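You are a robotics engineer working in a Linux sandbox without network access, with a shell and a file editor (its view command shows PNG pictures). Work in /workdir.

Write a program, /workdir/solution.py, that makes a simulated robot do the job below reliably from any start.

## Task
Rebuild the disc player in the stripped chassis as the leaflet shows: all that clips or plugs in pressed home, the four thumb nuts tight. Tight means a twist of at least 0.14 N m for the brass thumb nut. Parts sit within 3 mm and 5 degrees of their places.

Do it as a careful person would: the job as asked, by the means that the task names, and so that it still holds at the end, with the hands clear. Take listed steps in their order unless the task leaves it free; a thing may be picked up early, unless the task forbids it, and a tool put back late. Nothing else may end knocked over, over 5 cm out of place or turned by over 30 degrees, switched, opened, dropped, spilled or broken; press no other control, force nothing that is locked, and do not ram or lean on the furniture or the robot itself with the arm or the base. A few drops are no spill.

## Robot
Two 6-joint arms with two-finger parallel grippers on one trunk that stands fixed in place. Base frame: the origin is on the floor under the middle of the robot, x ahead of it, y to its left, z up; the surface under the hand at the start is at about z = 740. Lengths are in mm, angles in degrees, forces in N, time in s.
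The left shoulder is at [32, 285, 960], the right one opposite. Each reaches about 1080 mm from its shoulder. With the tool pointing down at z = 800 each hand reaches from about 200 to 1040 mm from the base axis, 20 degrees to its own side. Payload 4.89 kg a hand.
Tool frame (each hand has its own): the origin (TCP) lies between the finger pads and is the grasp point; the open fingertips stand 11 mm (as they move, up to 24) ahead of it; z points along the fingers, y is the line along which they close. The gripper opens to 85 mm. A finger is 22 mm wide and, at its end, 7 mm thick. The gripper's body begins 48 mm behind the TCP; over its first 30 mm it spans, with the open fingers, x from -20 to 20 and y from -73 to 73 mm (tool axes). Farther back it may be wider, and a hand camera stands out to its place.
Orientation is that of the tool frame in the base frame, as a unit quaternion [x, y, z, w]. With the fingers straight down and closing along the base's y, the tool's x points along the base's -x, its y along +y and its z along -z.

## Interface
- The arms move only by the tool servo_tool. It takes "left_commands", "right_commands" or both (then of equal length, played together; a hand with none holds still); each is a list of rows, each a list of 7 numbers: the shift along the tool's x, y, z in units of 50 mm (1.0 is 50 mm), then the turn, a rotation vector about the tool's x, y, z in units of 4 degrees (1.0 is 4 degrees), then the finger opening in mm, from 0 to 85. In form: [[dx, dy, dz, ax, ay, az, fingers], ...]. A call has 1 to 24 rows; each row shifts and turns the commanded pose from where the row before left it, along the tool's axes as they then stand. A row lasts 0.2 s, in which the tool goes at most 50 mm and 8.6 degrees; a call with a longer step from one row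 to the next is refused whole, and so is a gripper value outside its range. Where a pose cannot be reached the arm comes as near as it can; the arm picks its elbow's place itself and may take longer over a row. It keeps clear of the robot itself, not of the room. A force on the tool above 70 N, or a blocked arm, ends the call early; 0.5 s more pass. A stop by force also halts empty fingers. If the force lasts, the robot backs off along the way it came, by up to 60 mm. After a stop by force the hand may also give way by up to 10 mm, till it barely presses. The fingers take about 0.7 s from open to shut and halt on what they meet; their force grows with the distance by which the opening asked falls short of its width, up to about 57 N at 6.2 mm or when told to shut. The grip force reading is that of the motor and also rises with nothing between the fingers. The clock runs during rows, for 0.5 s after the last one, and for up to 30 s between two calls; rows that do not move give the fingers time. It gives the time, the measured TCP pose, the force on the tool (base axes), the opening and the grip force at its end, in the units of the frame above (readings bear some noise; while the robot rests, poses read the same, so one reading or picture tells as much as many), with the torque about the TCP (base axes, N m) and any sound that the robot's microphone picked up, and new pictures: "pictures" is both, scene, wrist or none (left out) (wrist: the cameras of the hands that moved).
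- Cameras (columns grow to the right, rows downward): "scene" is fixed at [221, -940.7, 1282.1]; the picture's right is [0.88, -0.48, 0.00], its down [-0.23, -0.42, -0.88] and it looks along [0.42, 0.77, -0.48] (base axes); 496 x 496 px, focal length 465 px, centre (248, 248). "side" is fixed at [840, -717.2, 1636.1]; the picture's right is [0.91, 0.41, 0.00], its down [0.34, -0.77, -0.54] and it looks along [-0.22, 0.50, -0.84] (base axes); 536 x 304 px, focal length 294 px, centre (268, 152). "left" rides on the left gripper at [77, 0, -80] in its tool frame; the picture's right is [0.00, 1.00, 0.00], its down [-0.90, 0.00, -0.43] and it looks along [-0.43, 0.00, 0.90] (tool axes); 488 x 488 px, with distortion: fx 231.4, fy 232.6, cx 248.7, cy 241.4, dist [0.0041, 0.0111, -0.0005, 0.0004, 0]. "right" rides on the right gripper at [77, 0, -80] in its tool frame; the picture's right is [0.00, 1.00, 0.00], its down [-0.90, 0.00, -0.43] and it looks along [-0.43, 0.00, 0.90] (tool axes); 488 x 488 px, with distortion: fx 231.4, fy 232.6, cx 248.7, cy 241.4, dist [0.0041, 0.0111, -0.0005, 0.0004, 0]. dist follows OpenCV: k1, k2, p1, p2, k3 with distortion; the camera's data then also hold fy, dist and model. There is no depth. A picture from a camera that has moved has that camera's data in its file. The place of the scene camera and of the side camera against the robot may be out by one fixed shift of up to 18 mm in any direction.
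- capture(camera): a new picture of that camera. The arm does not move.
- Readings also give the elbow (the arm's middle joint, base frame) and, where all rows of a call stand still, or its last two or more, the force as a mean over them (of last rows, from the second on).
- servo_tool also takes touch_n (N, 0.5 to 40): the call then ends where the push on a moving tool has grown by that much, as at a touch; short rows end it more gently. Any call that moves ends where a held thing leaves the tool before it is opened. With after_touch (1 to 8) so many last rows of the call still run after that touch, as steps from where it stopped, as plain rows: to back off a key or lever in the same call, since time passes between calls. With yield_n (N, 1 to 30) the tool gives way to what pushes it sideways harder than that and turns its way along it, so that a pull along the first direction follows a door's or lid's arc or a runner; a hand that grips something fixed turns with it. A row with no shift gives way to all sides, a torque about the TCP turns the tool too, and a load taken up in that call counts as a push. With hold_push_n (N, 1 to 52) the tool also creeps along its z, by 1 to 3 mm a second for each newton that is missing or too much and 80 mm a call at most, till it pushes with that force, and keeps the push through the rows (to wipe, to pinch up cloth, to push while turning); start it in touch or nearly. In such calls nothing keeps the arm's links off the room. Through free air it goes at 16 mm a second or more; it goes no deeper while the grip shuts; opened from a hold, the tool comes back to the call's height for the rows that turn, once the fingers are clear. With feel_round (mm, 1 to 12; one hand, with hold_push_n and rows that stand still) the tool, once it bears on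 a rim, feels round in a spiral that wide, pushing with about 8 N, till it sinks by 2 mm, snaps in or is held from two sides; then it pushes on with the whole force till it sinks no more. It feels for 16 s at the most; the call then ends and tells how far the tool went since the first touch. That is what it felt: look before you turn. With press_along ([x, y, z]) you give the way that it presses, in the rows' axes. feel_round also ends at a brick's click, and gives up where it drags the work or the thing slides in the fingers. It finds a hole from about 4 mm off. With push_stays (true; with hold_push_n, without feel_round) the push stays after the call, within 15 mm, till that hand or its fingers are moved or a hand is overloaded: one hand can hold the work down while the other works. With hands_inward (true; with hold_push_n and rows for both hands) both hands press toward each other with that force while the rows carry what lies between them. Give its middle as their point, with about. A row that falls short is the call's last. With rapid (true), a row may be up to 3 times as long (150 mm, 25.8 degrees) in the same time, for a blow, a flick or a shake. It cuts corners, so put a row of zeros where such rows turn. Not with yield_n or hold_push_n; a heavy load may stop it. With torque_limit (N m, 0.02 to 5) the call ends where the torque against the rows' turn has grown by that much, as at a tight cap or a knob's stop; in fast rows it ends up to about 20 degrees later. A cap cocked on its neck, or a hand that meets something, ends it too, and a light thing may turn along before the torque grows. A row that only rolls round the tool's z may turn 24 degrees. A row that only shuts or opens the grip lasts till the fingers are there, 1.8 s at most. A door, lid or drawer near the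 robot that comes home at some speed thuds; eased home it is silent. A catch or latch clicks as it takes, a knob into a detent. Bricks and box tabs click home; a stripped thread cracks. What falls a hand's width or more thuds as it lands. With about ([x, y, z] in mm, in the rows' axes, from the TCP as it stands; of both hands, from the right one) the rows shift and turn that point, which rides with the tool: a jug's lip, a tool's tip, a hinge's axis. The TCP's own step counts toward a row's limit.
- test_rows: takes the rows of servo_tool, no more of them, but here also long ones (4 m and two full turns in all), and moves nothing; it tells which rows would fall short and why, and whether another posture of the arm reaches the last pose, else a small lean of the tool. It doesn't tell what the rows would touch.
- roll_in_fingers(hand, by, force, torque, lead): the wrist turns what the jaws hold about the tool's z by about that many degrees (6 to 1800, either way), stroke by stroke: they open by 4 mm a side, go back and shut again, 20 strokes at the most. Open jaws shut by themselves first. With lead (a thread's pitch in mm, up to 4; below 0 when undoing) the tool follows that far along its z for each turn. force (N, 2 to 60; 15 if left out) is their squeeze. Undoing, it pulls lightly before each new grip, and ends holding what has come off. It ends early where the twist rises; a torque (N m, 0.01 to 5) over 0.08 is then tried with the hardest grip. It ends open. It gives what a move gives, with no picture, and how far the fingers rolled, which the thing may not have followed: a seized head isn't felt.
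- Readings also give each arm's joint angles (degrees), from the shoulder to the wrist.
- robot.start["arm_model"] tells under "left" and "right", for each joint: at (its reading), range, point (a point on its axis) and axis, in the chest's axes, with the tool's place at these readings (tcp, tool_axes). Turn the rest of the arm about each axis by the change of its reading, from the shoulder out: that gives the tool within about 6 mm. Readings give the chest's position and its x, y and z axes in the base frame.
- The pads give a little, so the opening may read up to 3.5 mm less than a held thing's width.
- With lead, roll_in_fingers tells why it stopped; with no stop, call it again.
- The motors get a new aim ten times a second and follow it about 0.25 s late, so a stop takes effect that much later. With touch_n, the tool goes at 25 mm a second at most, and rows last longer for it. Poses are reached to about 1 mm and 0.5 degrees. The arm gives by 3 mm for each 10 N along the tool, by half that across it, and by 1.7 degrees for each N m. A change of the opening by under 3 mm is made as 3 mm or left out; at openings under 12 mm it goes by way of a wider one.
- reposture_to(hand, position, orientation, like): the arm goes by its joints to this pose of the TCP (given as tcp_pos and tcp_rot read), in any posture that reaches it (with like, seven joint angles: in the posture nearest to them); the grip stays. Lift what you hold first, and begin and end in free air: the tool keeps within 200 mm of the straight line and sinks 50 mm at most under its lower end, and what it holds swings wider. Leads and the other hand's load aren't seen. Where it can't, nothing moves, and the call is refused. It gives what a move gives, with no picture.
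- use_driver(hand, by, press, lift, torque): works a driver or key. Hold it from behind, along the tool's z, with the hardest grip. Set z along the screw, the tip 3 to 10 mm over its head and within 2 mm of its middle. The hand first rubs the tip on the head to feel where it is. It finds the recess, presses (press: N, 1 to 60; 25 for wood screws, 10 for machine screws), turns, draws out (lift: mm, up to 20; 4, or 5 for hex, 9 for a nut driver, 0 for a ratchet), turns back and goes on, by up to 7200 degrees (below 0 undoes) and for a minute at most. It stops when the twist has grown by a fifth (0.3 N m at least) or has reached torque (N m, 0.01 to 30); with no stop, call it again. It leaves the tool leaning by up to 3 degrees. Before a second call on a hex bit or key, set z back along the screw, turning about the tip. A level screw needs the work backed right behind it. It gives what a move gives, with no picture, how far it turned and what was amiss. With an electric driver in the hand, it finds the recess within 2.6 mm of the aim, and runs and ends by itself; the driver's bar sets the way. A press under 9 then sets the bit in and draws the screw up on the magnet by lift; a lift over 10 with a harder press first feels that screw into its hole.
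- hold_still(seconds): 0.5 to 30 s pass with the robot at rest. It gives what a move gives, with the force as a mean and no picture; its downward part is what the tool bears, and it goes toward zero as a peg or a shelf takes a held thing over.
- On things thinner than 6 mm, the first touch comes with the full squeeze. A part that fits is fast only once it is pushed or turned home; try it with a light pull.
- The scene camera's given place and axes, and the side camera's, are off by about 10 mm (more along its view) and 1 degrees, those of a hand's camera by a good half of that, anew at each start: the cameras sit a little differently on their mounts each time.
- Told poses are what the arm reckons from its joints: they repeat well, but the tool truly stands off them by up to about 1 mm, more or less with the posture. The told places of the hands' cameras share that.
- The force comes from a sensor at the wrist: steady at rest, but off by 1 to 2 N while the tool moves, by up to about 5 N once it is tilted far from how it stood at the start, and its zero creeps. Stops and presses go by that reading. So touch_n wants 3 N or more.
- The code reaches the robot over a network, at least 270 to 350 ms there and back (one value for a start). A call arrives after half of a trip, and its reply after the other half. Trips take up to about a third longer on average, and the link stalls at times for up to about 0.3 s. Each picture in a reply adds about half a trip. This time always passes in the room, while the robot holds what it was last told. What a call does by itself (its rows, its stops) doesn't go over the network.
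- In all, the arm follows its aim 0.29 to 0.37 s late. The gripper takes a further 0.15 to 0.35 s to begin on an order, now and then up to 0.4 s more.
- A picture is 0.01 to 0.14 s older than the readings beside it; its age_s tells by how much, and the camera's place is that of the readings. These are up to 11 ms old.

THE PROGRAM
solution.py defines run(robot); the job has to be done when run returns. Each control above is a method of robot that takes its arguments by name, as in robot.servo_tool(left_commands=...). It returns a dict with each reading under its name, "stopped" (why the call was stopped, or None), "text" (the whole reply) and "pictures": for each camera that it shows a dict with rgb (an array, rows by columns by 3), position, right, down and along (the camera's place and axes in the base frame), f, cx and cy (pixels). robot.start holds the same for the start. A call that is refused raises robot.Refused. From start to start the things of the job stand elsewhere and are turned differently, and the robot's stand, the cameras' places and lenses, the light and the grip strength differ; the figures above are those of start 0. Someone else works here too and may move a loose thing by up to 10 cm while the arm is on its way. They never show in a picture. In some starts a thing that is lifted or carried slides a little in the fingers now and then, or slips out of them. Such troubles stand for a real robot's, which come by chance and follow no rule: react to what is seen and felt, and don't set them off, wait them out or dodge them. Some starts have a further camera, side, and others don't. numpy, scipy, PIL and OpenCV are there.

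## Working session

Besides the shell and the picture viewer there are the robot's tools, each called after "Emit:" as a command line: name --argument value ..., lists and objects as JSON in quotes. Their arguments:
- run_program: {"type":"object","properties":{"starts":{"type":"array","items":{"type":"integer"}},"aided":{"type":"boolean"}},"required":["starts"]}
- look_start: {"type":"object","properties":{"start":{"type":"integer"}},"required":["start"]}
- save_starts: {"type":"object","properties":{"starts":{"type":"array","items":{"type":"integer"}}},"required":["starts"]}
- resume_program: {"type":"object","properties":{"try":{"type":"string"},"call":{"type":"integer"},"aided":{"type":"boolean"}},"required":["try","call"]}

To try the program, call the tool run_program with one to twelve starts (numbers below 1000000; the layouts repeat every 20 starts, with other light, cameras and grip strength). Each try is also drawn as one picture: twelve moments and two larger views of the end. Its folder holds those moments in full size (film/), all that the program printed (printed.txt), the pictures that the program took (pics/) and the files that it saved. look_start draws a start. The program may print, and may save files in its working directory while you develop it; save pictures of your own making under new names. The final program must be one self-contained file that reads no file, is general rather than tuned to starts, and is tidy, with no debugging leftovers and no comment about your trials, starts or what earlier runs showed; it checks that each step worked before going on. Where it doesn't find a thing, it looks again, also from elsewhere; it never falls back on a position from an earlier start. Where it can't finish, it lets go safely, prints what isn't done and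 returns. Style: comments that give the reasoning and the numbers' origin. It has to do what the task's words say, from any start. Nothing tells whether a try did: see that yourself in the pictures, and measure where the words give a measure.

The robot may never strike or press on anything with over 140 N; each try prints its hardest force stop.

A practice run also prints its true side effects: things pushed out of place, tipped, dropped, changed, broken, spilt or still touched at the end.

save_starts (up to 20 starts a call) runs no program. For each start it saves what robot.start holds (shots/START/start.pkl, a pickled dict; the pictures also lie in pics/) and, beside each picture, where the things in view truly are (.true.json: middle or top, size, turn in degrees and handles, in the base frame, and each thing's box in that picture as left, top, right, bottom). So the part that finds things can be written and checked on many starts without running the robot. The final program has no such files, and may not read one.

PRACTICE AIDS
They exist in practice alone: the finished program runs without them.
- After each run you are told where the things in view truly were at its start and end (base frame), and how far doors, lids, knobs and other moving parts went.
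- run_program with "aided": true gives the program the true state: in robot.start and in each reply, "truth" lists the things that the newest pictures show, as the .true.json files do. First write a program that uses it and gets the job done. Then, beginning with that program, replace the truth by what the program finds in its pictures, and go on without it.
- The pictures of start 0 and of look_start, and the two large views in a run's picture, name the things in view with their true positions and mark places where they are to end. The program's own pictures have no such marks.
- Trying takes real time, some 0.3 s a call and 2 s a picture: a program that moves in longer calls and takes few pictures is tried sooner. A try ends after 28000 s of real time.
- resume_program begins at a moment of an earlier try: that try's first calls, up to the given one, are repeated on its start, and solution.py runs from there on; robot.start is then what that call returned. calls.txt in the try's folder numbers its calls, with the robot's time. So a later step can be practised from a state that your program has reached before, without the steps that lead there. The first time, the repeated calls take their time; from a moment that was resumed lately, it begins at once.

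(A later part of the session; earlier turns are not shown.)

```bash
cd /workdir; wc -l src/*.py dev/*.py
```

```text
   252 src/a_geometry.py
   130 src/b_models.py
   148 src/bb_kinds.py
   260 src/c_vision.py
   234 src/d_search.py
   144 src/e_arm.py
    88 src/f_workplace.py
   109 src/g_looking.py
   170 src/h_handling.py
    80 src/i_fitting.py
    17 src/j_job.py
     3 dev/all.py
    77 dev/ba.py
    46 dev/dims.py
     9 dev/fits.py
    64 dev/harness.py
    58 dev/lib0.py
    22 dev/m1.py
    24 dev/m2.py
    19 dev/m3.py
    13 dev/m4.py
    18 dev/m5.py
    19 dev/m6.py
    27 dev/ortho.py
    33 dev/rec.py
    22 dev/sheet.py
    23 dev/t_cal.py
     7 dev/t_cha.py
    43 dev/t_col.py
    26 dev/t_det.py
    15 dev/t_f36.py
    11 dev/t_hold.py
    15 dev/t_hold2.py
    10 dev/t_ik.py
    20 dev/t_kin.py
    11 dev/t_leaf.py
    13 dev/t_odd.py
    12 dev/t_pan.py
    52 dev/t_plan.py
    18 dev/t_rel.py
    10 dev/t_show.py
     6 dev/t_views.py
    24 dev/x_1.py
     7 dev/x_2.py
    17 dev/x_fine.py
     5 dev/x_surv2.py
    30 dev/x_survey.py
  2461 total
```

```bash
cd /workdir; cat src/a_geometry.py src/b_models.py
```

```text
import functools
import itertools
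from dataclasses import dataclass

import cv2
import numpy as np
from scipy.spatial.transform import Rotation

# ---------------------------------------------------------------------------------------------
# Poses: 4 x 4 matrices, lengths in mm, angles in degrees
# ---------------------------------------------------------------------------------------------

X, Y, Z = np.eye(3)
LEVEL = np.eye(4)


def first(items):
    return items[0]


def pose(position=(0, 0, 0), rotation=None):
    matrix = np.eye(4)
    matrix[:3, 3] = position
    if rotation is not None:
        matrix[:3, :3] = rotation
    return matrix


def shift(x, y, z):
    return pose((x, y, z))


def turn(axis, degrees):
    return pose(rotation=cv2.Rodrigues(np.asarray(axis, float) * np.radians(degrees))[0])


def inverse(matrix):
    return pose(-matrix[:3, :3].T @ matrix[:3, 3], matrix[:3, :3].T)


def apply(matrix, points):
    return np.asarray(points, float) @ matrix[:3, :3].T + matrix[:3, 3]


def twist(step):
    """The pose of a small step: three shifts, then a rotation vector in degrees."""
    return pose(step[:3], cv2.Rodrigues(np.radians(np.asarray(step[3:], float)))[0])


def step_of(matrix):
    """The reverse of twist()."""
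    return np.r_[matrix[:3, 3], Rotation.from_matrix(matrix[:3, :3]).as_rotvec(degrees=True)]


def adjoint(frame):
    """Turns a small step along a frame's axes into the same step along its parent's."""
    rotation = frame[:3, :3]
    lever = np.radians(np.cross(frame[:3, 3], rotation.T).T)
    return np.block([[rotation, lever], [np.zeros((3, 3)), rotation]])


def moved(matrix, offset):
    """The pose shifted along the base axes."""
    return pose(offset) @ matrix


def apart(a, b):
    """Distance and angle between two poses."""
    step = step_of(inverse(a) @ b)
    return np.linalg.norm(step[:3]), np.linalg.norm(step[3:])


def unit(vectors):
    return vectors / np.maximum(np.linalg.norm(vectors, axis=-1, keepdims=True), 1e-9)


def swing(start, end):
    """The least rotation that takes one direction to another."""
    axis = np.cross(start, end)
    if np.linalg.norm(axis) < 1e-9 and start @ end < 0:
        axis = np.cross(start, X if abs(start[0]) < 0.9 else Y)
        return turn(unit(axis), 180)
    return turn(unit(axis), np.degrees(np.arctan2(np.linalg.norm(axis), start @ end)))


def angle(a, b):
    """Between two unit vectors."""
    return np.degrees(np.arccos(np.clip(a @ b, -1, 1)))


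def wrap(degrees):
    return (degrees + 180) % 360 - 180


# ---------------------------------------------------------------------------------------------
# Solids: unions of boxes and cylinders, for seeing and for keeping clear
# ---------------------------------------------------------------------------------------------

def box(material, x, y, z):
    return [(material, -1, *np.sort([x, y, z]).T)]


def rod(material, centre, diameter, span, axis=2):
    """A cylinder along an axis; centre holds its other two coordinates."""
    low = np.insert(np.array(centre, float) - diameter / 2, axis, min(span))
    high = np.insert(np.array(centre, float) + diameter / 2, axis, max(span))
    return [(material, axis, low, high)]


def spot(material, centre, diameter, z):
    """A hole or a printed disc in a face that looks up: only its outline matters."""
    return rod(material, centre, diameter, (z - 0.5, z + 0.1 / diameter))


def mirrored(pieces, axis=1):
    flip = np.where(np.arange(3) == axis, -1, 1)
    return pieces + [(material, along, np.minimum(low * flip, high * flip),
                      np.maximum(low * flip, high * flip))
                     for material, along, low, high in pieces]


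def across(width):
    return -width / 2, width / 2


class Solid:
    def __init__(self, pieces):
        self.pieces = pieces
        self.material = np.array([piece[0] for piece in pieces])
        self.axis, self.low, self.high = (np.array([piece[k] for piece in pieces])
                                          for k in (1, 2, 3))
        self.middle, self.half = (self.low + self.high) / 2, (self.high - self.low) / 2
        self.round = (self.axis[:, None] >= 0) & (self.axis[:, None] != np.arange(3))
        self.radius = (self.half * self.round).max(1)
        self.centre = (self.low.min(0) + self.high.max(0)) / 2
        self.size = self.high.max(0) - self.low.min(0)
        self.extent = np.linalg.norm(self.size) / 2
        self.cache = {}

    def cast(self, origin, rays):
        """Where rays first meet the solid: distance (inf for a miss), piece, and face (the
        axis of its normal, or 3 for a round side)."""
        rays = np.where(np.abs(rays) < 1e-9, 1e-9, rays)
        offset = np.atleast_2d(origin)[:, None] - self.middle
        mid, width = -offset / rays[:, None], self.half / np.abs(rays[:, None])
        a = np.maximum((rays * rays) @ self.round.T, 1e-12)
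        b = (rays[:, None] * offset * self.round).sum(2)
        root = b * b - a * ((offset * offset * self.round).sum(2) - self.radius ** 2)
        chord = np.sqrt(np.maximum(root, 0))
        is_box = self.axis < 0
        enter = np.dstack([mid - width, np.where(is_box, -np.inf, (-b - chord) / a)])
        leave = np.minimum((mid + width).min(2), np.where(is_box, np.inf, (chord - b) / a))
        first = enter.max(2)
        first = np.where((first < leave) & (first > 0), first, np.inf)
        piece, each = first.argmin(1), np.arange(len(rays))
        return first[each, piece], piece, enter[each, piece].argmax(1)

    def distance(self, points, pieces=slice(None)):
        """Signed distance of points from the solid, or from some of its pieces."""
        offset, curved = np.abs(points[:, None] - self.middle[pieces]), self.round[pieces]
        radial = np.sqrt((offset * offset * curved).sum(2)) - self.radius[pieces]
        out = np.dstack([np.where(curved, -1e3, offset - self.half[pieces]),
                         np.where(self.axis[pieces] < 0, -1e3, radial)])
        return (np.linalg.norm(np.maximum(out, 0), axis=2) + np.minimum(out.max(2), 0)).min(1)

    def least_distance(self, points, limit):
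        """The least of these distances, if under limit; what lies far apart is sifted out first."""
        reach = max(limit, 0)
        points = points[(np.abs(points - self.centre) < self.size / 2 + reach).all(1)]
        if len(points):
            near = ((self.low < points.max(0) + reach) & (self.high > points.min(0) - reach)).all(1)
            if near.any():
                return min(limit, self.distance(points, near).min())
        return limit

    def creases(self, spacing):
        """Points along every box edge and cylinder rim, with their tangents."""
        if spacing not in self.cache:
            points, tangents = [], []
            for middle, half, along, radius in zip(self.middle, self.half, self.axis, self.radius):
                for k in range(3) if along < 0 else [along]:
                    w, u, v = np.roll(np.eye(3), -k, axis=0)
                    if along < 0:
                        line = spread(half[k], spacing)[:, None] * w
                        for a, b in itertools.product((-1, 1), repeat=2):
                            points.append(middle + half * (a * u + b * v) + line)
                            tangents.append(np.tile(w, (len(line), 1)))
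                    else:
                        count = max(8, int(2 * np.pi * radius / spacing))
                        phase = np.linspace(0, 2 * np.pi, count, endpoint=False)[:, None]
                        for end in (-1, 1):
                            points.append(middle + end * half * w
                                          + radius * (np.cos(phase) * u + np.sin(phase) * v))
                            tangents.append(np.cos(phase) * v - np.sin(phase) * u)
            self.cache[spacing] = np.vstack(points), np.vstack(tangents)
        return self.cache[spacing]

    def outline(self, eye, spacing):
        """Points on the edges that show from an eye, with their tangents: creases, and the two
        lines along which each cylinder's side turns away."""
        points, tangents = ([each] for each in self.creases(spacing))
        for i in np.flatnonzero(self.axis >= 0):
            w = np.eye(3)[self.axis[i]]
            toward = (eye - self.middle[i]) * self.round[i]
            sine = self.radius[i] / max(np.linalg.norm(toward), 1e-9)
            line = spread(self.half[i] @ w, spacing)[:, None] * w
            for side in (-1, 1) if sine < 1 else ():
                out = unit(toward) * sine + side * np.cross(w, unit(toward)) * np.sqrt(1 - sine ** 2)
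                points.append(self.middle[i] + self.radius[i] * out + line)
                tangents.append(np.tile(w, (len(line), 1)))
        points, tangents = np.vstack(points), np.vstack(tangents)
        # Two rays pass the edge by a hair: it shows if one of them ends there, and if they
        # end on different faces, depths or materials.
        depth, aside = np.linalg.norm(points - eye, axis=1), np.cross(unit(points - eye), tangents)
        (d1, piece1, face1), (d2, piece2, face2) = (
            self.cast(eye, unit(points + side * 0.004 * unit(aside) - eye)) for side in (-1, 1))
        d1, d2 = np.minimum(d1, 1e4), np.minimum(d2, 1e4)
        keep = (np.abs(np.minimum(d1, d2) - depth) < 0.5) & (np.linalg.norm(aside, axis=1) > 0.25)
        keep &= (np.abs(d1 - d2) > 0.7) | (face1 != face2) | (self.material[piece1] != self.material[piece2])
        return points[keep], tangents[keep]


def spread(half, spacing):
    """Even steps from -half to half, short of the ends; none on a line under 2 mm."""
    count = max(1, round(2 * half / spacing)) if half >= 1 else 0
    return half * (2 * (np.arange(count) + 0.5) / max(count, 1) - 1)


def first_hit(things, origin, rays):
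    """Distance along each unit ray to the nearest of the things, given as (solid, pose)."""
    nearest = np.full(len(rays), np.inf)
    for solid, place in things:
        back = inverse(place)
        start, local = apply(back, origin), rays @ back[:3, :3].T
        near = np.linalg.norm(np.cross(solid.centre - start, local), axis=1) < solid.extent
        if near.any():
            nearest[near] = np.minimum(nearest[near], solid.cast(start, local[near])[0])
    return nearest


def clearance(a, b, limit):
    """The gap between two things given as (solid, pose), exact up to limit.

    The nearest points of two such solids lie on a crease of one of them."""
    gap = limit
    if (np.linalg.norm(apply(a[1], a[0].centre) - apply(b[1], b[0].centre))
            > a[0].extent + b[0].extent + limit):
        return gap
    for (one, here), (other, there) in ((a, b), (b, a)):
        if one.extent < 400:  # the furniture's long creases would only cost time
            gap = other.least_distance(apply(inverse(there) @ here, one.creases(3)[0]), gap)
    return gap
# ---------------------------------------------------------------------------------------------
# The hand, the workplace and the parts. Sizes that the task does not give were measured in
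# the hand cameras' pictures, to about 0.3 mm.
# ---------------------------------------------------------------------------------------------

def fingertip(opening):
    """How far the fingertips stand ahead of the TCP: 11 mm when open, and more as their
    57.5 mm links swing in."""
    return np.sqrt(57.5 ** 2 - (opening / 2 - 5.7) ** 2) - 33


def pads(opening):
    """The finger pads, true enough to measure by: rubber on a pale core, with round corners."""
    face, tip, pieces = opening / 2, fingertip(opening), []
    for material, span in (("rubber", (face, face + 1.3)), ("core", (face + 1.3, face + 6.5))):
        pieces += (box(material, (-11, 11), span, (tip - 37.5, tip - 4.5))
                   + box(material, (-6.5, 6.5), span, (tip - 37.5, tip))
                   + mirrored(rod(material, (6.5, tip - 4.5), 9, span, axis=1), axis=0))
    return Solid(mirrored(pieces))


@functools.cache
def hand(opening):
    """The room that the hand takes up, in the tool frame; opening in whole millimetres."""
    face, tip = opening / 2, fingertip(opening)
    finger = (box("", (-11, 11), (face, face + 7), (tip - 38, tip))
              + box("", (-8, 8), (face + 7, face + 13), (tip - 40, tip - 4))
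              + box("", (-15, 15), (face, face + 31), (tip - 60, tip - 39))
              + box("", (-20, 20), (0, face + 31), (-70, -47))
              + box("", (-20, 20), (0, 60 + opening / 6), (-105, min(tip - 75, -55))))
    return Solid(mirrored(finger) + rod("", (0, 0), 78, (-200, -84))
                 + box("", (-58, -30), (-20, 20), (-127, -76))  # connector
                 + box("", (30, 70), (-7, 7), (-127, -97))  # the camera's stalk
                 + box("", (63, 100), (-15, 15), (-118, -76)))  # the camera


# The player's frame: origin on the mat under the middle of the chassis, x toward the rear
# wall, y toward the mains board. Each part's own frame lies as the part does in the player.
BENCH, MAT_THICKNESS, FLOOR = 740, 8, 15
MAT = np.array([[-115, -440], [205, 440]])
STUDS = [(64, 64), (64, -48), (-48, 64), (-48, -48)]


def peg(centre, diameter, base, shoulder, top):
    """A post with a snap peg on it."""
    return rod("white", centre, diameter, (base, shoulder)) + rod("white", centre, 3.5, (shoulder, top))


CHASSIS = Solid(
    box("steel", (-100, 100), across(361), (11.5, FLOOR))
    + mirrored(box("steel", (-100, 100), (178.1, 180.5), (FLOOR, 59))
               + box("steel", (-100, -96.7), (169, 178.1), (FLOOR, 45.3))  # the panel's ribs
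               + box("steel", (-85.6, -82), (169, 178.1), (FLOOR, 45.3)))
    + box("steel", (97.6, 100), (-180.5, 122.5), (FLOOR, 59))  # the rear wall and its notch
    + box("steel", (97.6, 100), (122.5, 153.7), (FLOOR, 28.8))
    + box("steel", (97.6, 100), (153.7, 180.5), (FLOOR, 59))
    + sum((peg(centre, 8, FLOOR, 22.5, 29) for centre in
           [*itertools.product((-46, 50), (-91, -165)), *itertools.product((-50, 52), (111, 165))]), [])
    + sum((rod("metal", centre, 5, (FLOOR, 44)) for centre in STUDS), [])
    + sum((box("black", x, y, (FLOOR, 35.4)) for x in ((-74.5, -71.25), (-68.75, -65.5))
           for y in ((-73, -62), (-170, -159))), []))  # the display's guides

# The workplace is furnished round the chassis: mat, bench, wall, shelf, the foam holders that
# the parts come in, and the leaflet on its stand, which is an A3 sheet that leans back.
GROUND = Solid(box("mat", *MAT.T, (-MAT_THICKNESS, 0))
               + box("wood", (-385, 420), (-900, 550), (-60, -MAT_THICKNESS)))
FURNITURE = Solid(box("", (415, 600), (-900, 900), (-60, 900)) + box("", (-1100, -96), (622, 900), (-60, 900)))
SHEET = Solid(box("paper", (0, 0.3), across(420), (0, 297)))
LEAFLET = Solid(box("paper", (-1, 12), across(422), (-6, 300)) + box("paper", (12, 150), across(422), (-6, 200)))
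LEAFLET_PLACE = shift(220, 0, -3) @ turn(Y, 30)
TUNER_HOLDER = shift(85.5, -312, 8)
HOLDERS = Solid(
    box("pink", (67, 104), (-316, -308), (0, 8))  # for the tuner
    + sum((box("pink", x, y, (0, 20)) for x in ((144, 152), (154, 162))  # the display
           for y in ((-420, -410), (-334, -324))), [])
    + sum((box("pink", x, y, (0, 12)) for x in ((143.7, 151.7), (162.3, 170.3))  # the panel
           for y in ((-100, -80), (160, 180))), [])
    + sum((box("pink", x, y, (0, top)) for x, top in (((172, 176.5), 13), ((176.5, 183.5), 8), ((183.5, 188), 13))
           for y in ((275.5, 280.5), (299.5, 304.5))), []))  # and the fuse


def eyelets(xs, y):
    return mirrored(sum((spot("pad", (x, y), 8.8, 1.6) + spot("hole", (x, y), 4.5, 1.6) for x in xs), []))


DECODER = Solid(
    box("green", across(130), across(88), (0, 1.6)) + eyelets((-58, 38), 37)
    + rod("navy", (0, 0), 20, (1.6, 27.6)) + spot("metal", (0, 0), 15.3, 27.6)  # capacitor
    + box("black", (-50, -26), (-11, 15), (1.6, 4.6))  # chip
    + peg((-38, 24), 7, 1.6, 4.4, 11.3) + peg((-38, -20), 7, 1.6, 4.4, 11.3)
    + box("black", (-12, 24.7), (-34.9, -27.1), (1.6, 9.3))  # the tuner's socket
    + box("black", (50.3, 63.3), (-28, 36), (1.6, 15.7)))  # jacks
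MAINS = Solid(
    box("brown", across(130), across(68), (0, 1.6)) + eyelets((-58, 44), 27)
    + box("yellow", (-9.8, 17.6), across(25.6), (1.6, 27))  # transformer
    + box("black", (-1, 9), across(26.2), (1.6, 27.3))
    + rod("black", (47, 0), 19.5, (1.6, 21.6)) + spot("metal", (47, 0), 15, 21.6)  # capacitor
    + mirrored(box("metal", (-44.7, -35.3), (10.4, 17.2), (1.6, 13.4))))  # fuse clips
SWITCH = Solid(
    mirrored(box("black", (1.7, 5.25), across(37.8), (0, 27.8)), axis=0)  # flanges
    + box("black", across(10.5), across(30), (0, 27.8))
    + box("black", (-19.6, -5.25), across(23.6), (0, 23.6))
    + box("red", (5.25, 7.4), across(15.8), (8, 21)))
FUSE = Solid(rod("white", (0, 0), 5.6, (-10, 10), axis=1) + mirrored(rod("metal", (0, 0), 6.2, (10, 16), axis=1)))
TUNER = Solid(
    box("metal", across(42), across(11.6), (0, 26.6))
    + box("metal", (-15, 3), across(2), (-6.6, 0)) + box("metal", (8.5, 15.5), across(2), (-6.6, 0))
    + rod("brass", (0, 18), 7.7, (21, 30), axis=0))
COOLER = Solid(
    box("metal", across(28), across(54), (0, 2.8)) + mirrored(spot("hole", (0, 22), 4.5, 2.8))
    + sum((box("metal", across(28), 4.75 * k + np.array(across(1.5)), (2.8, 21)) for k in range(-3, 4)), []))
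DAMPER = Solid(rod("blue", (0, 0), 16, (0, 12)) + rod("hole", (0, 0), 5.6, (-0.02, 12.02)))
DRIVE = Solid(
    box("black", across(136), across(136), (0, 7))
    + mirrored(mirrored(spot("hole", (56, 56), 6, 7)), axis=0)
    + rod("black", (0, 0), 23.7, (7, 17)) + rod("black", (0, 0), 28.3, (17, 21))  # motor, turntable
    + rod("brass", (0, 0), 12, (21, 23)) + rod("white", (-34, 30), 27, (7, 8.2))  # hub, gear
    + box("metal", (26, 52), across(26), (7, 14)) + box("metal", (-68, -64), across(75.4), (7, 14.7))
    + mirrored(rod("black", (0, 62), 9.8, (7, 23.5)) + rod("black", (0, 62), 3.5, (23.5, 31))))
NUT = Solid(rod("brass", (0, 0), 19.2, (3.2, 12.8)) + rod("brass", (0, 0), 11.5, (0, 3.2))
            + rod("hole", (0, 0), 5.4, (-0.02, 12.82)))
BRIDGE = Solid(
    box("black", across(23.6), across(138), (0, 4)) + mirrored(spot("hole", (0, 62), 4.6, 4))
    + mirrored(box("black", (9.6, 11.8), across(107.5), (4, 8)), axis=0)
    + rod("black", (0, 0), 31.8, (4, 14)) + spot("white", (0, 0), 21.7, 14) + spot("black", (0, 0), 5.8, 14))
DISPLAY = Solid(box("blue", across(1.6), across(100), (0, 36)) + box("glass", (-8.6, -0.8), across(71.6), (12, 32.3)))
PANEL = Solid(
    box("black", across(10), across(355), (0, 46))
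    + box("slot", (-5.02, -4.5), (-53.6, 69.6), (24.4, 35.6)) + box("slot", (-5.02, -4.5), (-157, -75), (15.3, 37))
    + sum((rod("button", (y, 24.3), 10.5, (-5.02, -4.5), axis=0) for y in (93, 106, 119, 146)), []))
```

```bash
cd /workdir; cat src/bb_kinds.py src/e_arm.py
```

```text
# ---------------------------------------------------------------------------------------------
# The kinds of part: how each may lie, how it is held and how it goes in
# ---------------------------------------------------------------------------------------------

@dataclass(eq=False)
class Grip:
    tool: np.ndarray  # the tool's pose in the part's frame
    width: float
    cost: float
    seats: bool  # whether the part may be put in with it, or only be turned over
    short: float  # how far over its goal the part is let go, since the fingers cannot follow


def grips(tip, closings, width, along=-Z, cost=0, seats=True, short=0, aside=()):
    """Grips with the fingertips at this point and the fingers along this direction, that close
    along one of these lines; the camera may be on either side. Where room is short, the
    fingers may also stand aside by one of these distances."""
    along, found = unit(np.array(along, float)), []
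    for closing, offset in itertools.product(closings, (0, *aside)):
        centre = tip - along * fingertip(width) + offset * np.cross(closing, along)
        found += [Grip(pose(centre, np.c_[np.cross(line, along), line, along]), width, cost + abs(offset) / 8, seats, short)
                  for line in (closing, -closing)]
    return found


@dataclass(eq=False)
class Kind:
    name: str
    solid: Solid
    side: int  # where it is looked for first: 1 left of the chassis, -1 right of it, 0 behind
    rests: list  # how it may lie: (rotation, the turn about z after which it looks the same)
    grips: list
    entry: float  # how far over its seat it first meets its pegs, studs or guides
    catch: float = 0  # how far over its seat its clips hold it up until it is pressed; 0: it has none
    top: tuple = ()  # where the shut fingers press it, and the lines along which they may close
    twins: list = ()  # turns about its middle after which it fits its seat as before
    spin: object = None  # the axis of a round part
    leans: tuple = ()  # by how much it may lean across the mat's edge
    bases: tuple = (-8, 0)  # it lies on the bench or on the mat

    def alike(self, place):
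        """This pose and its twins."""
        middle = pose(self.solid.centre)
        return [place] + [place @ middle @ twin @ inverse(middle) for twin in self.twins]

    def nearest(self, place, other):
        """Of all the poses that look like place, the one that is turned most nearly like other."""
        poses = self.alike(place)
        if self.spin is not None:
            poses = [pose(each[:3, 3], swing(other[:3, :3] @ self.spin, each[:3, :3] @ self.spin)[:3, :3]
                          @ other[:3, :3]) for each in poses]
        return min(poses, key=lambda each: apart(each, other)[1])

    def spun(self, place, step):
        """This pose, its twins and, for a round part, their turns about its axis."""
        if self.spin is None:
            return self.alike(place)
        poses = []
        for each in self.alike(place):
            down = each[:3, :3].T @ (0.01, 0, -1)  # the first turn has its x straight down, or else ahead
            phase = np.degrees(np.arctan2(down @ np.cross(self.spin, X), down @ X))
            poses += [each @ turn(self.spin, phase + k) for k in range(0, 360, step)]
        return poses

    def tumbled(self, place):
        """A round part at the same spot with its axis in all directions, 45 degrees apart."""
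        axes = [unit(np.array(axis, float)) for axis in itertools.product((1, 0, -1), repeat=3) if any(axis)]
        return [pose(apply(place, self.solid.centre)) @ swing(Z, axis) @ pose(-self.solid.centre)
                for axis in axes[:13 if self.twins else 26]]

    def settled(self, place):
        """A pose that is within a fit's error of lying flat, made flat."""
        ups = [place[:3, :3] @ rest[2, :3] for rest, _ in self.rests]
        if self.spin is not None:
            axis = place[:3, :3] @ self.spin
            ups = [np.sign(axis[2]) * axis] * (self.spin is Z) + [unit(Z - axis * axis[2])]
        up = max(ups, key=lambda each: each[2])
        if angle(up, Z) > min(5, 70 / self.solid.extent):
            return place
        middle = pose(apply(place, self.solid.centre))
        return middle @ swing(up, Z) @ inverse(middle) @ place

    def apart(self, a, b):
        middle = pose(self.solid.centre)
        return apart(self.nearest(a, b) @ middle, b @ middle)


ALL_ROUND = [turn(Z, degrees)[:3, 0] for degrees in range(0, 180, 15)]
HALF_TURN = turn(Z, 180)
UPRIGHT, ON_A_SIDE = [(LEVEL, 360)], [(turn(X, 90), 360), (turn(X, -90), 360)]
# A part that lies on its side is taken with the fingers at 45 degrees, a corner of each pad
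# 1 mm over the ground: when the part stands up, they lean as far the other way.
KINDS = {kind.name: kind for kind in [  # large ones first: once found, they cannot pass for small ones
    Kind("front panel", PANEL, 0, UPRIGHT, grips((0, 0, 30), [X], 10),
         entry=44, top=((0, 0, 46), [Y]), bases=(0,)),
    Kind("drive", DRIVE, 1, UPRIGHT, grips((0, 0, 15.5), ALL_ROUND, 28.3), entry=17),
    Kind("decoder board", DECODER, -1, UPRIGHT, grips((0, 0, 12), ALL_ROUND, 20),
         entry=6.5, catch=1.5, top=((0, 0, 27.6), ALL_ROUND)),
    Kind("mains board", MAINS, 1, UPRIGHT, grips((3.9, 0, 11), [Y], 26.2) + grips((3.9, 0, 11), [X], 27.4),
         entry=6.5, catch=1.5, top=((3.9, 0, 27.3), ALL_ROUND)),
    Kind("display", DISPLAY, -1, UPRIGHT + [(turn(Y, 90), 360), (turn(Y, -90), 360)],
         grips((-3.9, 0, 23), [X], 9.4) + grips((-9.6, 0, 14.4), [Y], 71.6, (1, 0, -1), short=10)
         + grips((-1.8, 0, 22.2), [Z], 20.3, X, seats=False, aside=(-20, 20)),
         entry=20.4, top=((0, 0, 36), [Y]), leans=(10,)),
    Kind("clamp bridge", BRIDGE, -1, [(LEVEL, 180)], grips((0, 0, 5), [X], 31.8) + grips((0, 0, 9), ALL_ROUND, 31.8, cost=0.7),
         entry=7.5, catch=1.5, top=((0, 0, 14), ALL_ROUND), twins=[HALF_TURN], leans=(8, 18, 30)),
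    Kind("cooler", COOLER, -1, [(LEVEL, 180), (turn(Y, 90), 360)],
         grips((0, 0, 9), [Y], 30) + grips((0, 0, 9), [X], 28, cost=0.5),
         entry=6.7, catch=1.5, top=((0, 0, 21), [X, Y]), twins=[HALF_TURN], leans=(18,)),
    Kind("switch", SWITCH, 1, UPRIGHT + ON_A_SIDE + [(turn(Y, -90), 360)], 
         grips((-17.5, 0, 9), [Y], 23.6) + grips((-17.5, 0, 16), [Y], 23.6, cost=0.5),
         entry=30.2, leans=(20,)),
    Kind("tuner", TUNER, -1, UPRIGHT + ON_A_SIDE,
         grips((-3, 0, 23.5), [Y], 11.6)
         + grips((4.5, 3, 10.2), [X], 51, (0, -1, -1), short=3.5) + grips((4.5, -3, 10.2), [X], 51, (0, 1, -1))
         + grips((4.5, -3, 18), [X], 51, -Y, seats=False) + grips((4.5, 3, 18), [X], 51, Y, seats=False),
         entry=6.6, catch=4, top=((0, 0, 26.6), [X, Y]), leans=(15,)),
    Kind("thumb nut", NUT, -1, [(LEVEL, 0), (turn(X, 180), 0), (turn(X, 90), 360)],
         grips((0, 0, 8.5), [Y], 19.2) + grips((5, 0, 5), [Y], 19.2, seats=False)
         + grips((0.8, 0, 5.5), [Y], 19.2, (1, 0, -1), seats=False, short=3)
         + grips((0.8, 0, 10), [Y], 19.2, (1, 0, 1), seats=False, short=5.5)
         + grips((3, 0, 6.4), [Z], 12.8, X, seats=False, aside=(-6, 6)),
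         entry=10, spin=Z, leans=(30,)),
    Kind("damper", DAMPER, 1, [(LEVEL, 0), (turn(X, 90), 180)],
         grips((0, 0, 3), [Y], 16, aside=(6,)) + grips((1, 0, 4.5), [Y], 16, (0.36, 0, -1), cost=0.5)
         + grips((-0.8, 0, 4), [Y], 16, (1, 0, -1), seats=False, short=4.5)
         + grips((5, 0, 6), [Z], 12, X, seats=False, aside=(-6, 6)),
         entry=29, twins=[turn(X, 180)], spin=Z, leans=(30,)),
    Kind("fuse", FUSE, 1, [(LEVEL, 180)], grips((0, 0, -2), [X], 5.6, short=6.5, aside=(-8, 8)),
         entry=6.5, catch=3, top=((0, 0, 2.8), [Y]), twins=[HALF_TURN], spin=Y, leans=(15,), bases=(-8, 0, 8)),
]}


@dataclass
class Step:
    name: str
    carrier: str  # what the part sits on
    seat: tuple  # where, in the carrier's frame


# The leaflet's steps in their order.
STEPS = ([Step("decoder board", "chassis", (12, -128, 22.9)), Step("mains board", "chassis", (8, 138, 22.9)),
          Step("switch", "chassis", (98.8, 138.1, 29.2)), Step("fuse", "mains board", (-40, 0, 10.6)),
          Step("tuner", "decoder board", (6.35, -31, 9.3)), Step("cooler", "decoder board", (-38, 2, 4.8))]
         + [Step("damper", "chassis", (*stud, FLOOR)) for stud in STUDS] + [Step("drive", "chassis", (8, 8, 27))]
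         + [Step("thumb nut", "chassis", (*stud, 34)) for stud in STUDS]
         + [Step("clamp bridge", "drive", (0, 0, 23.5)), Step("display", "chassis", (-70, -116, FLOOR)),
            Step("front panel", "chassis", (-91, 0, FLOOR))])
# ---------------------------------------------------------------------------------------------
# One arm: its kinematics, its moves and its camera
# ---------------------------------------------------------------------------------------------

DOWN = pose(rotation=np.diag([-1.0, 1.0, -1.0]))  # fingers down, camera toward the robot


class Trouble(Exception):
    """A step did not work out; it may be tried again."""


class Lost(Trouble):
    """The part is not where it was thought to be."""


class Eye:
    """A hand camera: told is its pose on the tool as reported, mount the correction to that,
    cast the mat's hue in its pictures."""

    def __init__(self, told):
        self.told, self.mount, self.cast = told, np.eye(4), np.array([-0.2, 0.03])

    @property
    def on_tool(self):
        return self.told @ self.mount


class Arm:
    # Read off robot.start["arm_model"]: link lengths, and how far the upper arm, the forearm
    # and the wrist stand toward the robot's middle from the first joint's axis.
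    UPPER, FORE, WRIST, TOOL = 425, 392, 100, 242
    INSETS = 138, 7, 134

    def __init__(self, robot, side):
        self.robot, self.side = robot, side
        self.sign = 1 if side == "left" else -1
        model = robot.start["arm_model"][side]
        self.root = np.add(robot.start["chest position"], model["point"][0])
        self.limits = np.delete(np.array(model["range"]), 2, axis=0) + (4, -4)  # the third is fixed
        self.snaps = 0
        self.read(robot.start)
        self.aim, self.jaw = self.tool, min(self.opening, 85)
        self.eye = Eye(inverse(self.tool) @ told_place(robot.start["pictures"][side]))

    def read(self, reply):
        self.reply = reply
        self.tool = pose(reply[self.side + "_tcp_pos"],
                         Rotation.from_quat(reply[self.side + "_tcp_rot"]).as_matrix())
        self.opening = reply[self.side + "_opening"]
        self.force = np.array(reply[self.side + "_contact_force"])
        self.snaps += any(line.startswith("heard") and "snap" in line for line in reply["text"].splitlines())

    def joints(self, tool):
        """The six joint angles for a tool pose, elbow up and wrist behind; None if out of reach."""
        wrist = tool[:3, 3] - self.TOOL * tool[:3, 2] - self.root
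        radius = np.hypot(*wrist[:2])
        if radius < self.INSETS[2] + 30:
            return None
        heading = np.arctan2(wrist[1], wrist[0]) + self.sign * np.arcsin(self.INSETS[2] / radius)
        ahead = np.array([np.cos(heading), np.sin(heading), 0])
        left = np.cross(Z, ahead)
        link = unit(np.cross(tool[:3, 2], left))
        x, z = (wrist - self.WRIST * link) @ np.array([ahead, Z]).T
        cosine = (x * x + z * z - self.UPPER ** 2 - self.FORE ** 2) / (2 * self.UPPER * self.FORE)
        if abs(cosine) > 0.985:  # a straight elbow cannot follow small moves
            return None
        elbow = np.arccos(cosine)
        shoulder = np.arctan2(x, z) - np.arctan2(self.FORE * np.sin(elbow), self.UPPER + self.FORE * cosine)
        found = np.degrees([-self.sign * heading, shoulder, elbow,
                            shoulder + elbow + np.arctan2(link[2], link @ ahead),
                            np.arccos(-self.sign * tool[:3, 2] @ left),
                            -self.sign * np.arctan2(link @ tool[:3, 1], -link @ tool[:3, 0])])
        within = (found > self.limits[:, 0]) & (found < self.limits[:, 1])
        return found if within.all() and 25 < found[4] < 155 else None  # the wrist locks at 0 and 180

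    def chain(self, joints):
        """The tool pose at these joint angles, and balls (x, y, z, radius) that cover the arm."""
        frame = pose(self.root) @ turn(Z, -self.sign * joints[0])
        upper = frame @ turn(Y, joints[1])
        fore = upper @ shift(0, 0, self.UPPER) @ turn(Y, joints[2])
        link = fore @ shift(0, -self.sign * self.INSETS[2], self.FORE) @ turn(Y, -joints[3])
        wrist = link @ shift(self.WRIST, 0, 0) @ turn(X, self.sign * (joints[4] - 90))
        tool = wrist @ shift(0, 0, -self.TOOL) @ turn(Z, self.sign * joints[5]) @ DOWN
        a, b, c = -self.sign * np.array(self.INSETS)
        spans = [(upper, (0, a, 150), (0, a, self.UPPER), 62), (fore, (0, b, 0), (0, b, self.FORE), 48),
                 (fore, (0, self.sign * 10, 0), (0, a, 0), 62),
                 (fore, (0, self.sign * 18, self.FORE), (0, c, self.FORE), 46),
                 (link, (-20, 0, 0), (self.WRIST, 0, 0), 46), (wrist, (0, 0, 20), (0, 0, -60), 46)]
        return tool, np.vstack([np.c_[apply(place, np.linspace(start, end, 8)), np.full(8, radius)]
                                for place, start, end, radius in spans])

    def rows(self, poses, jaw, stride):
        """servo_tool's rows through these poses: at most stride mm and 8.3 degrees each."""
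        rows, last = [], self.aim
        for goal in poses:
            step = step_of(inverse(last) @ goal)
            count = max(1, int(np.ceil(max(np.linalg.norm(step[:3]) / stride, np.linalg.norm(step[3:]) / 8.3))))
            start = last
            for k in range(1, count + 1):
                here = start @ twist(step * k / count)
                rows.append(([*(step_of(inverse(last) @ here) / (50, 50, 50, 4, 4, 4)), jaw], here))
                last = here
        return rows

    def move(self, poses, jaw=None, stride=48, rest=0, look=False, **options):
        """Moves through the poses and rests for some rows. Tells whether it got to the end."""
        self.jaw = self.jaw if jaw is None else float(np.clip(jaw, 0, 85))
        rows = self.rows(list(poses) + [poses[-1] if poses else self.aim] * rest, self.jaw, stride)
        while rows:
            now, rows = rows[:24], rows[24:]
            self.read(self.robot.servo_tool(**{self.side + "_commands": [row for row, _ in now]},
                                            pictures="wrist" if look and not rows else "none", **options))
            self.aim = now[-1][1]
            if self.reply["stopped"] or "out of reach" in self.reply["text"]:
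                self.aim = self.tool
                return False
        distance, degrees = apart(self.aim, self.tool)
        if "hold_push_n" in options or (np.linalg.norm(self.force) < 6 and (distance > 3 or degrees > 1.5)):
            self.aim = self.tool  # the robot has shifted its own aim
        return True

    def settle(self, goal, within):
        """Nudges the tool toward a pose. The joints move in steps worth about 1 mm, so a small
        nudge does nothing or too much, and it may take a few."""
        for _ in range(4):
            miss = goal[:3, 3] - self.tool[:3, 3]
            if (np.abs(miss) < within).all():
                break
            self.move([moved(self.aim, 0.6 * miss)])

    def lower(self, distance, force=5, **options):
        """Goes straight down, at 10 mm a second, till it touches. Tells whether it did."""
        return not self.move([moved(self.aim, -distance * Z)], stride=2, touch_n=force, **options)

    def push(self, force, rows=4, **options):
        """Presses straight down, however the tool leans."""
        self.move([], rest=rows, hold_push_n=force, press_along=list(-self.aim[2, :3]), **options)

    def view(self):
        """The picture that came with the last move, or a new one."""
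        pictures = self.reply.get("pictures") or {}
        if self.side not in pictures:
            pictures = self.robot.capture(camera=self.side)["pictures"]
        return View(pictures[self.side], self.eye, self.opening)
```

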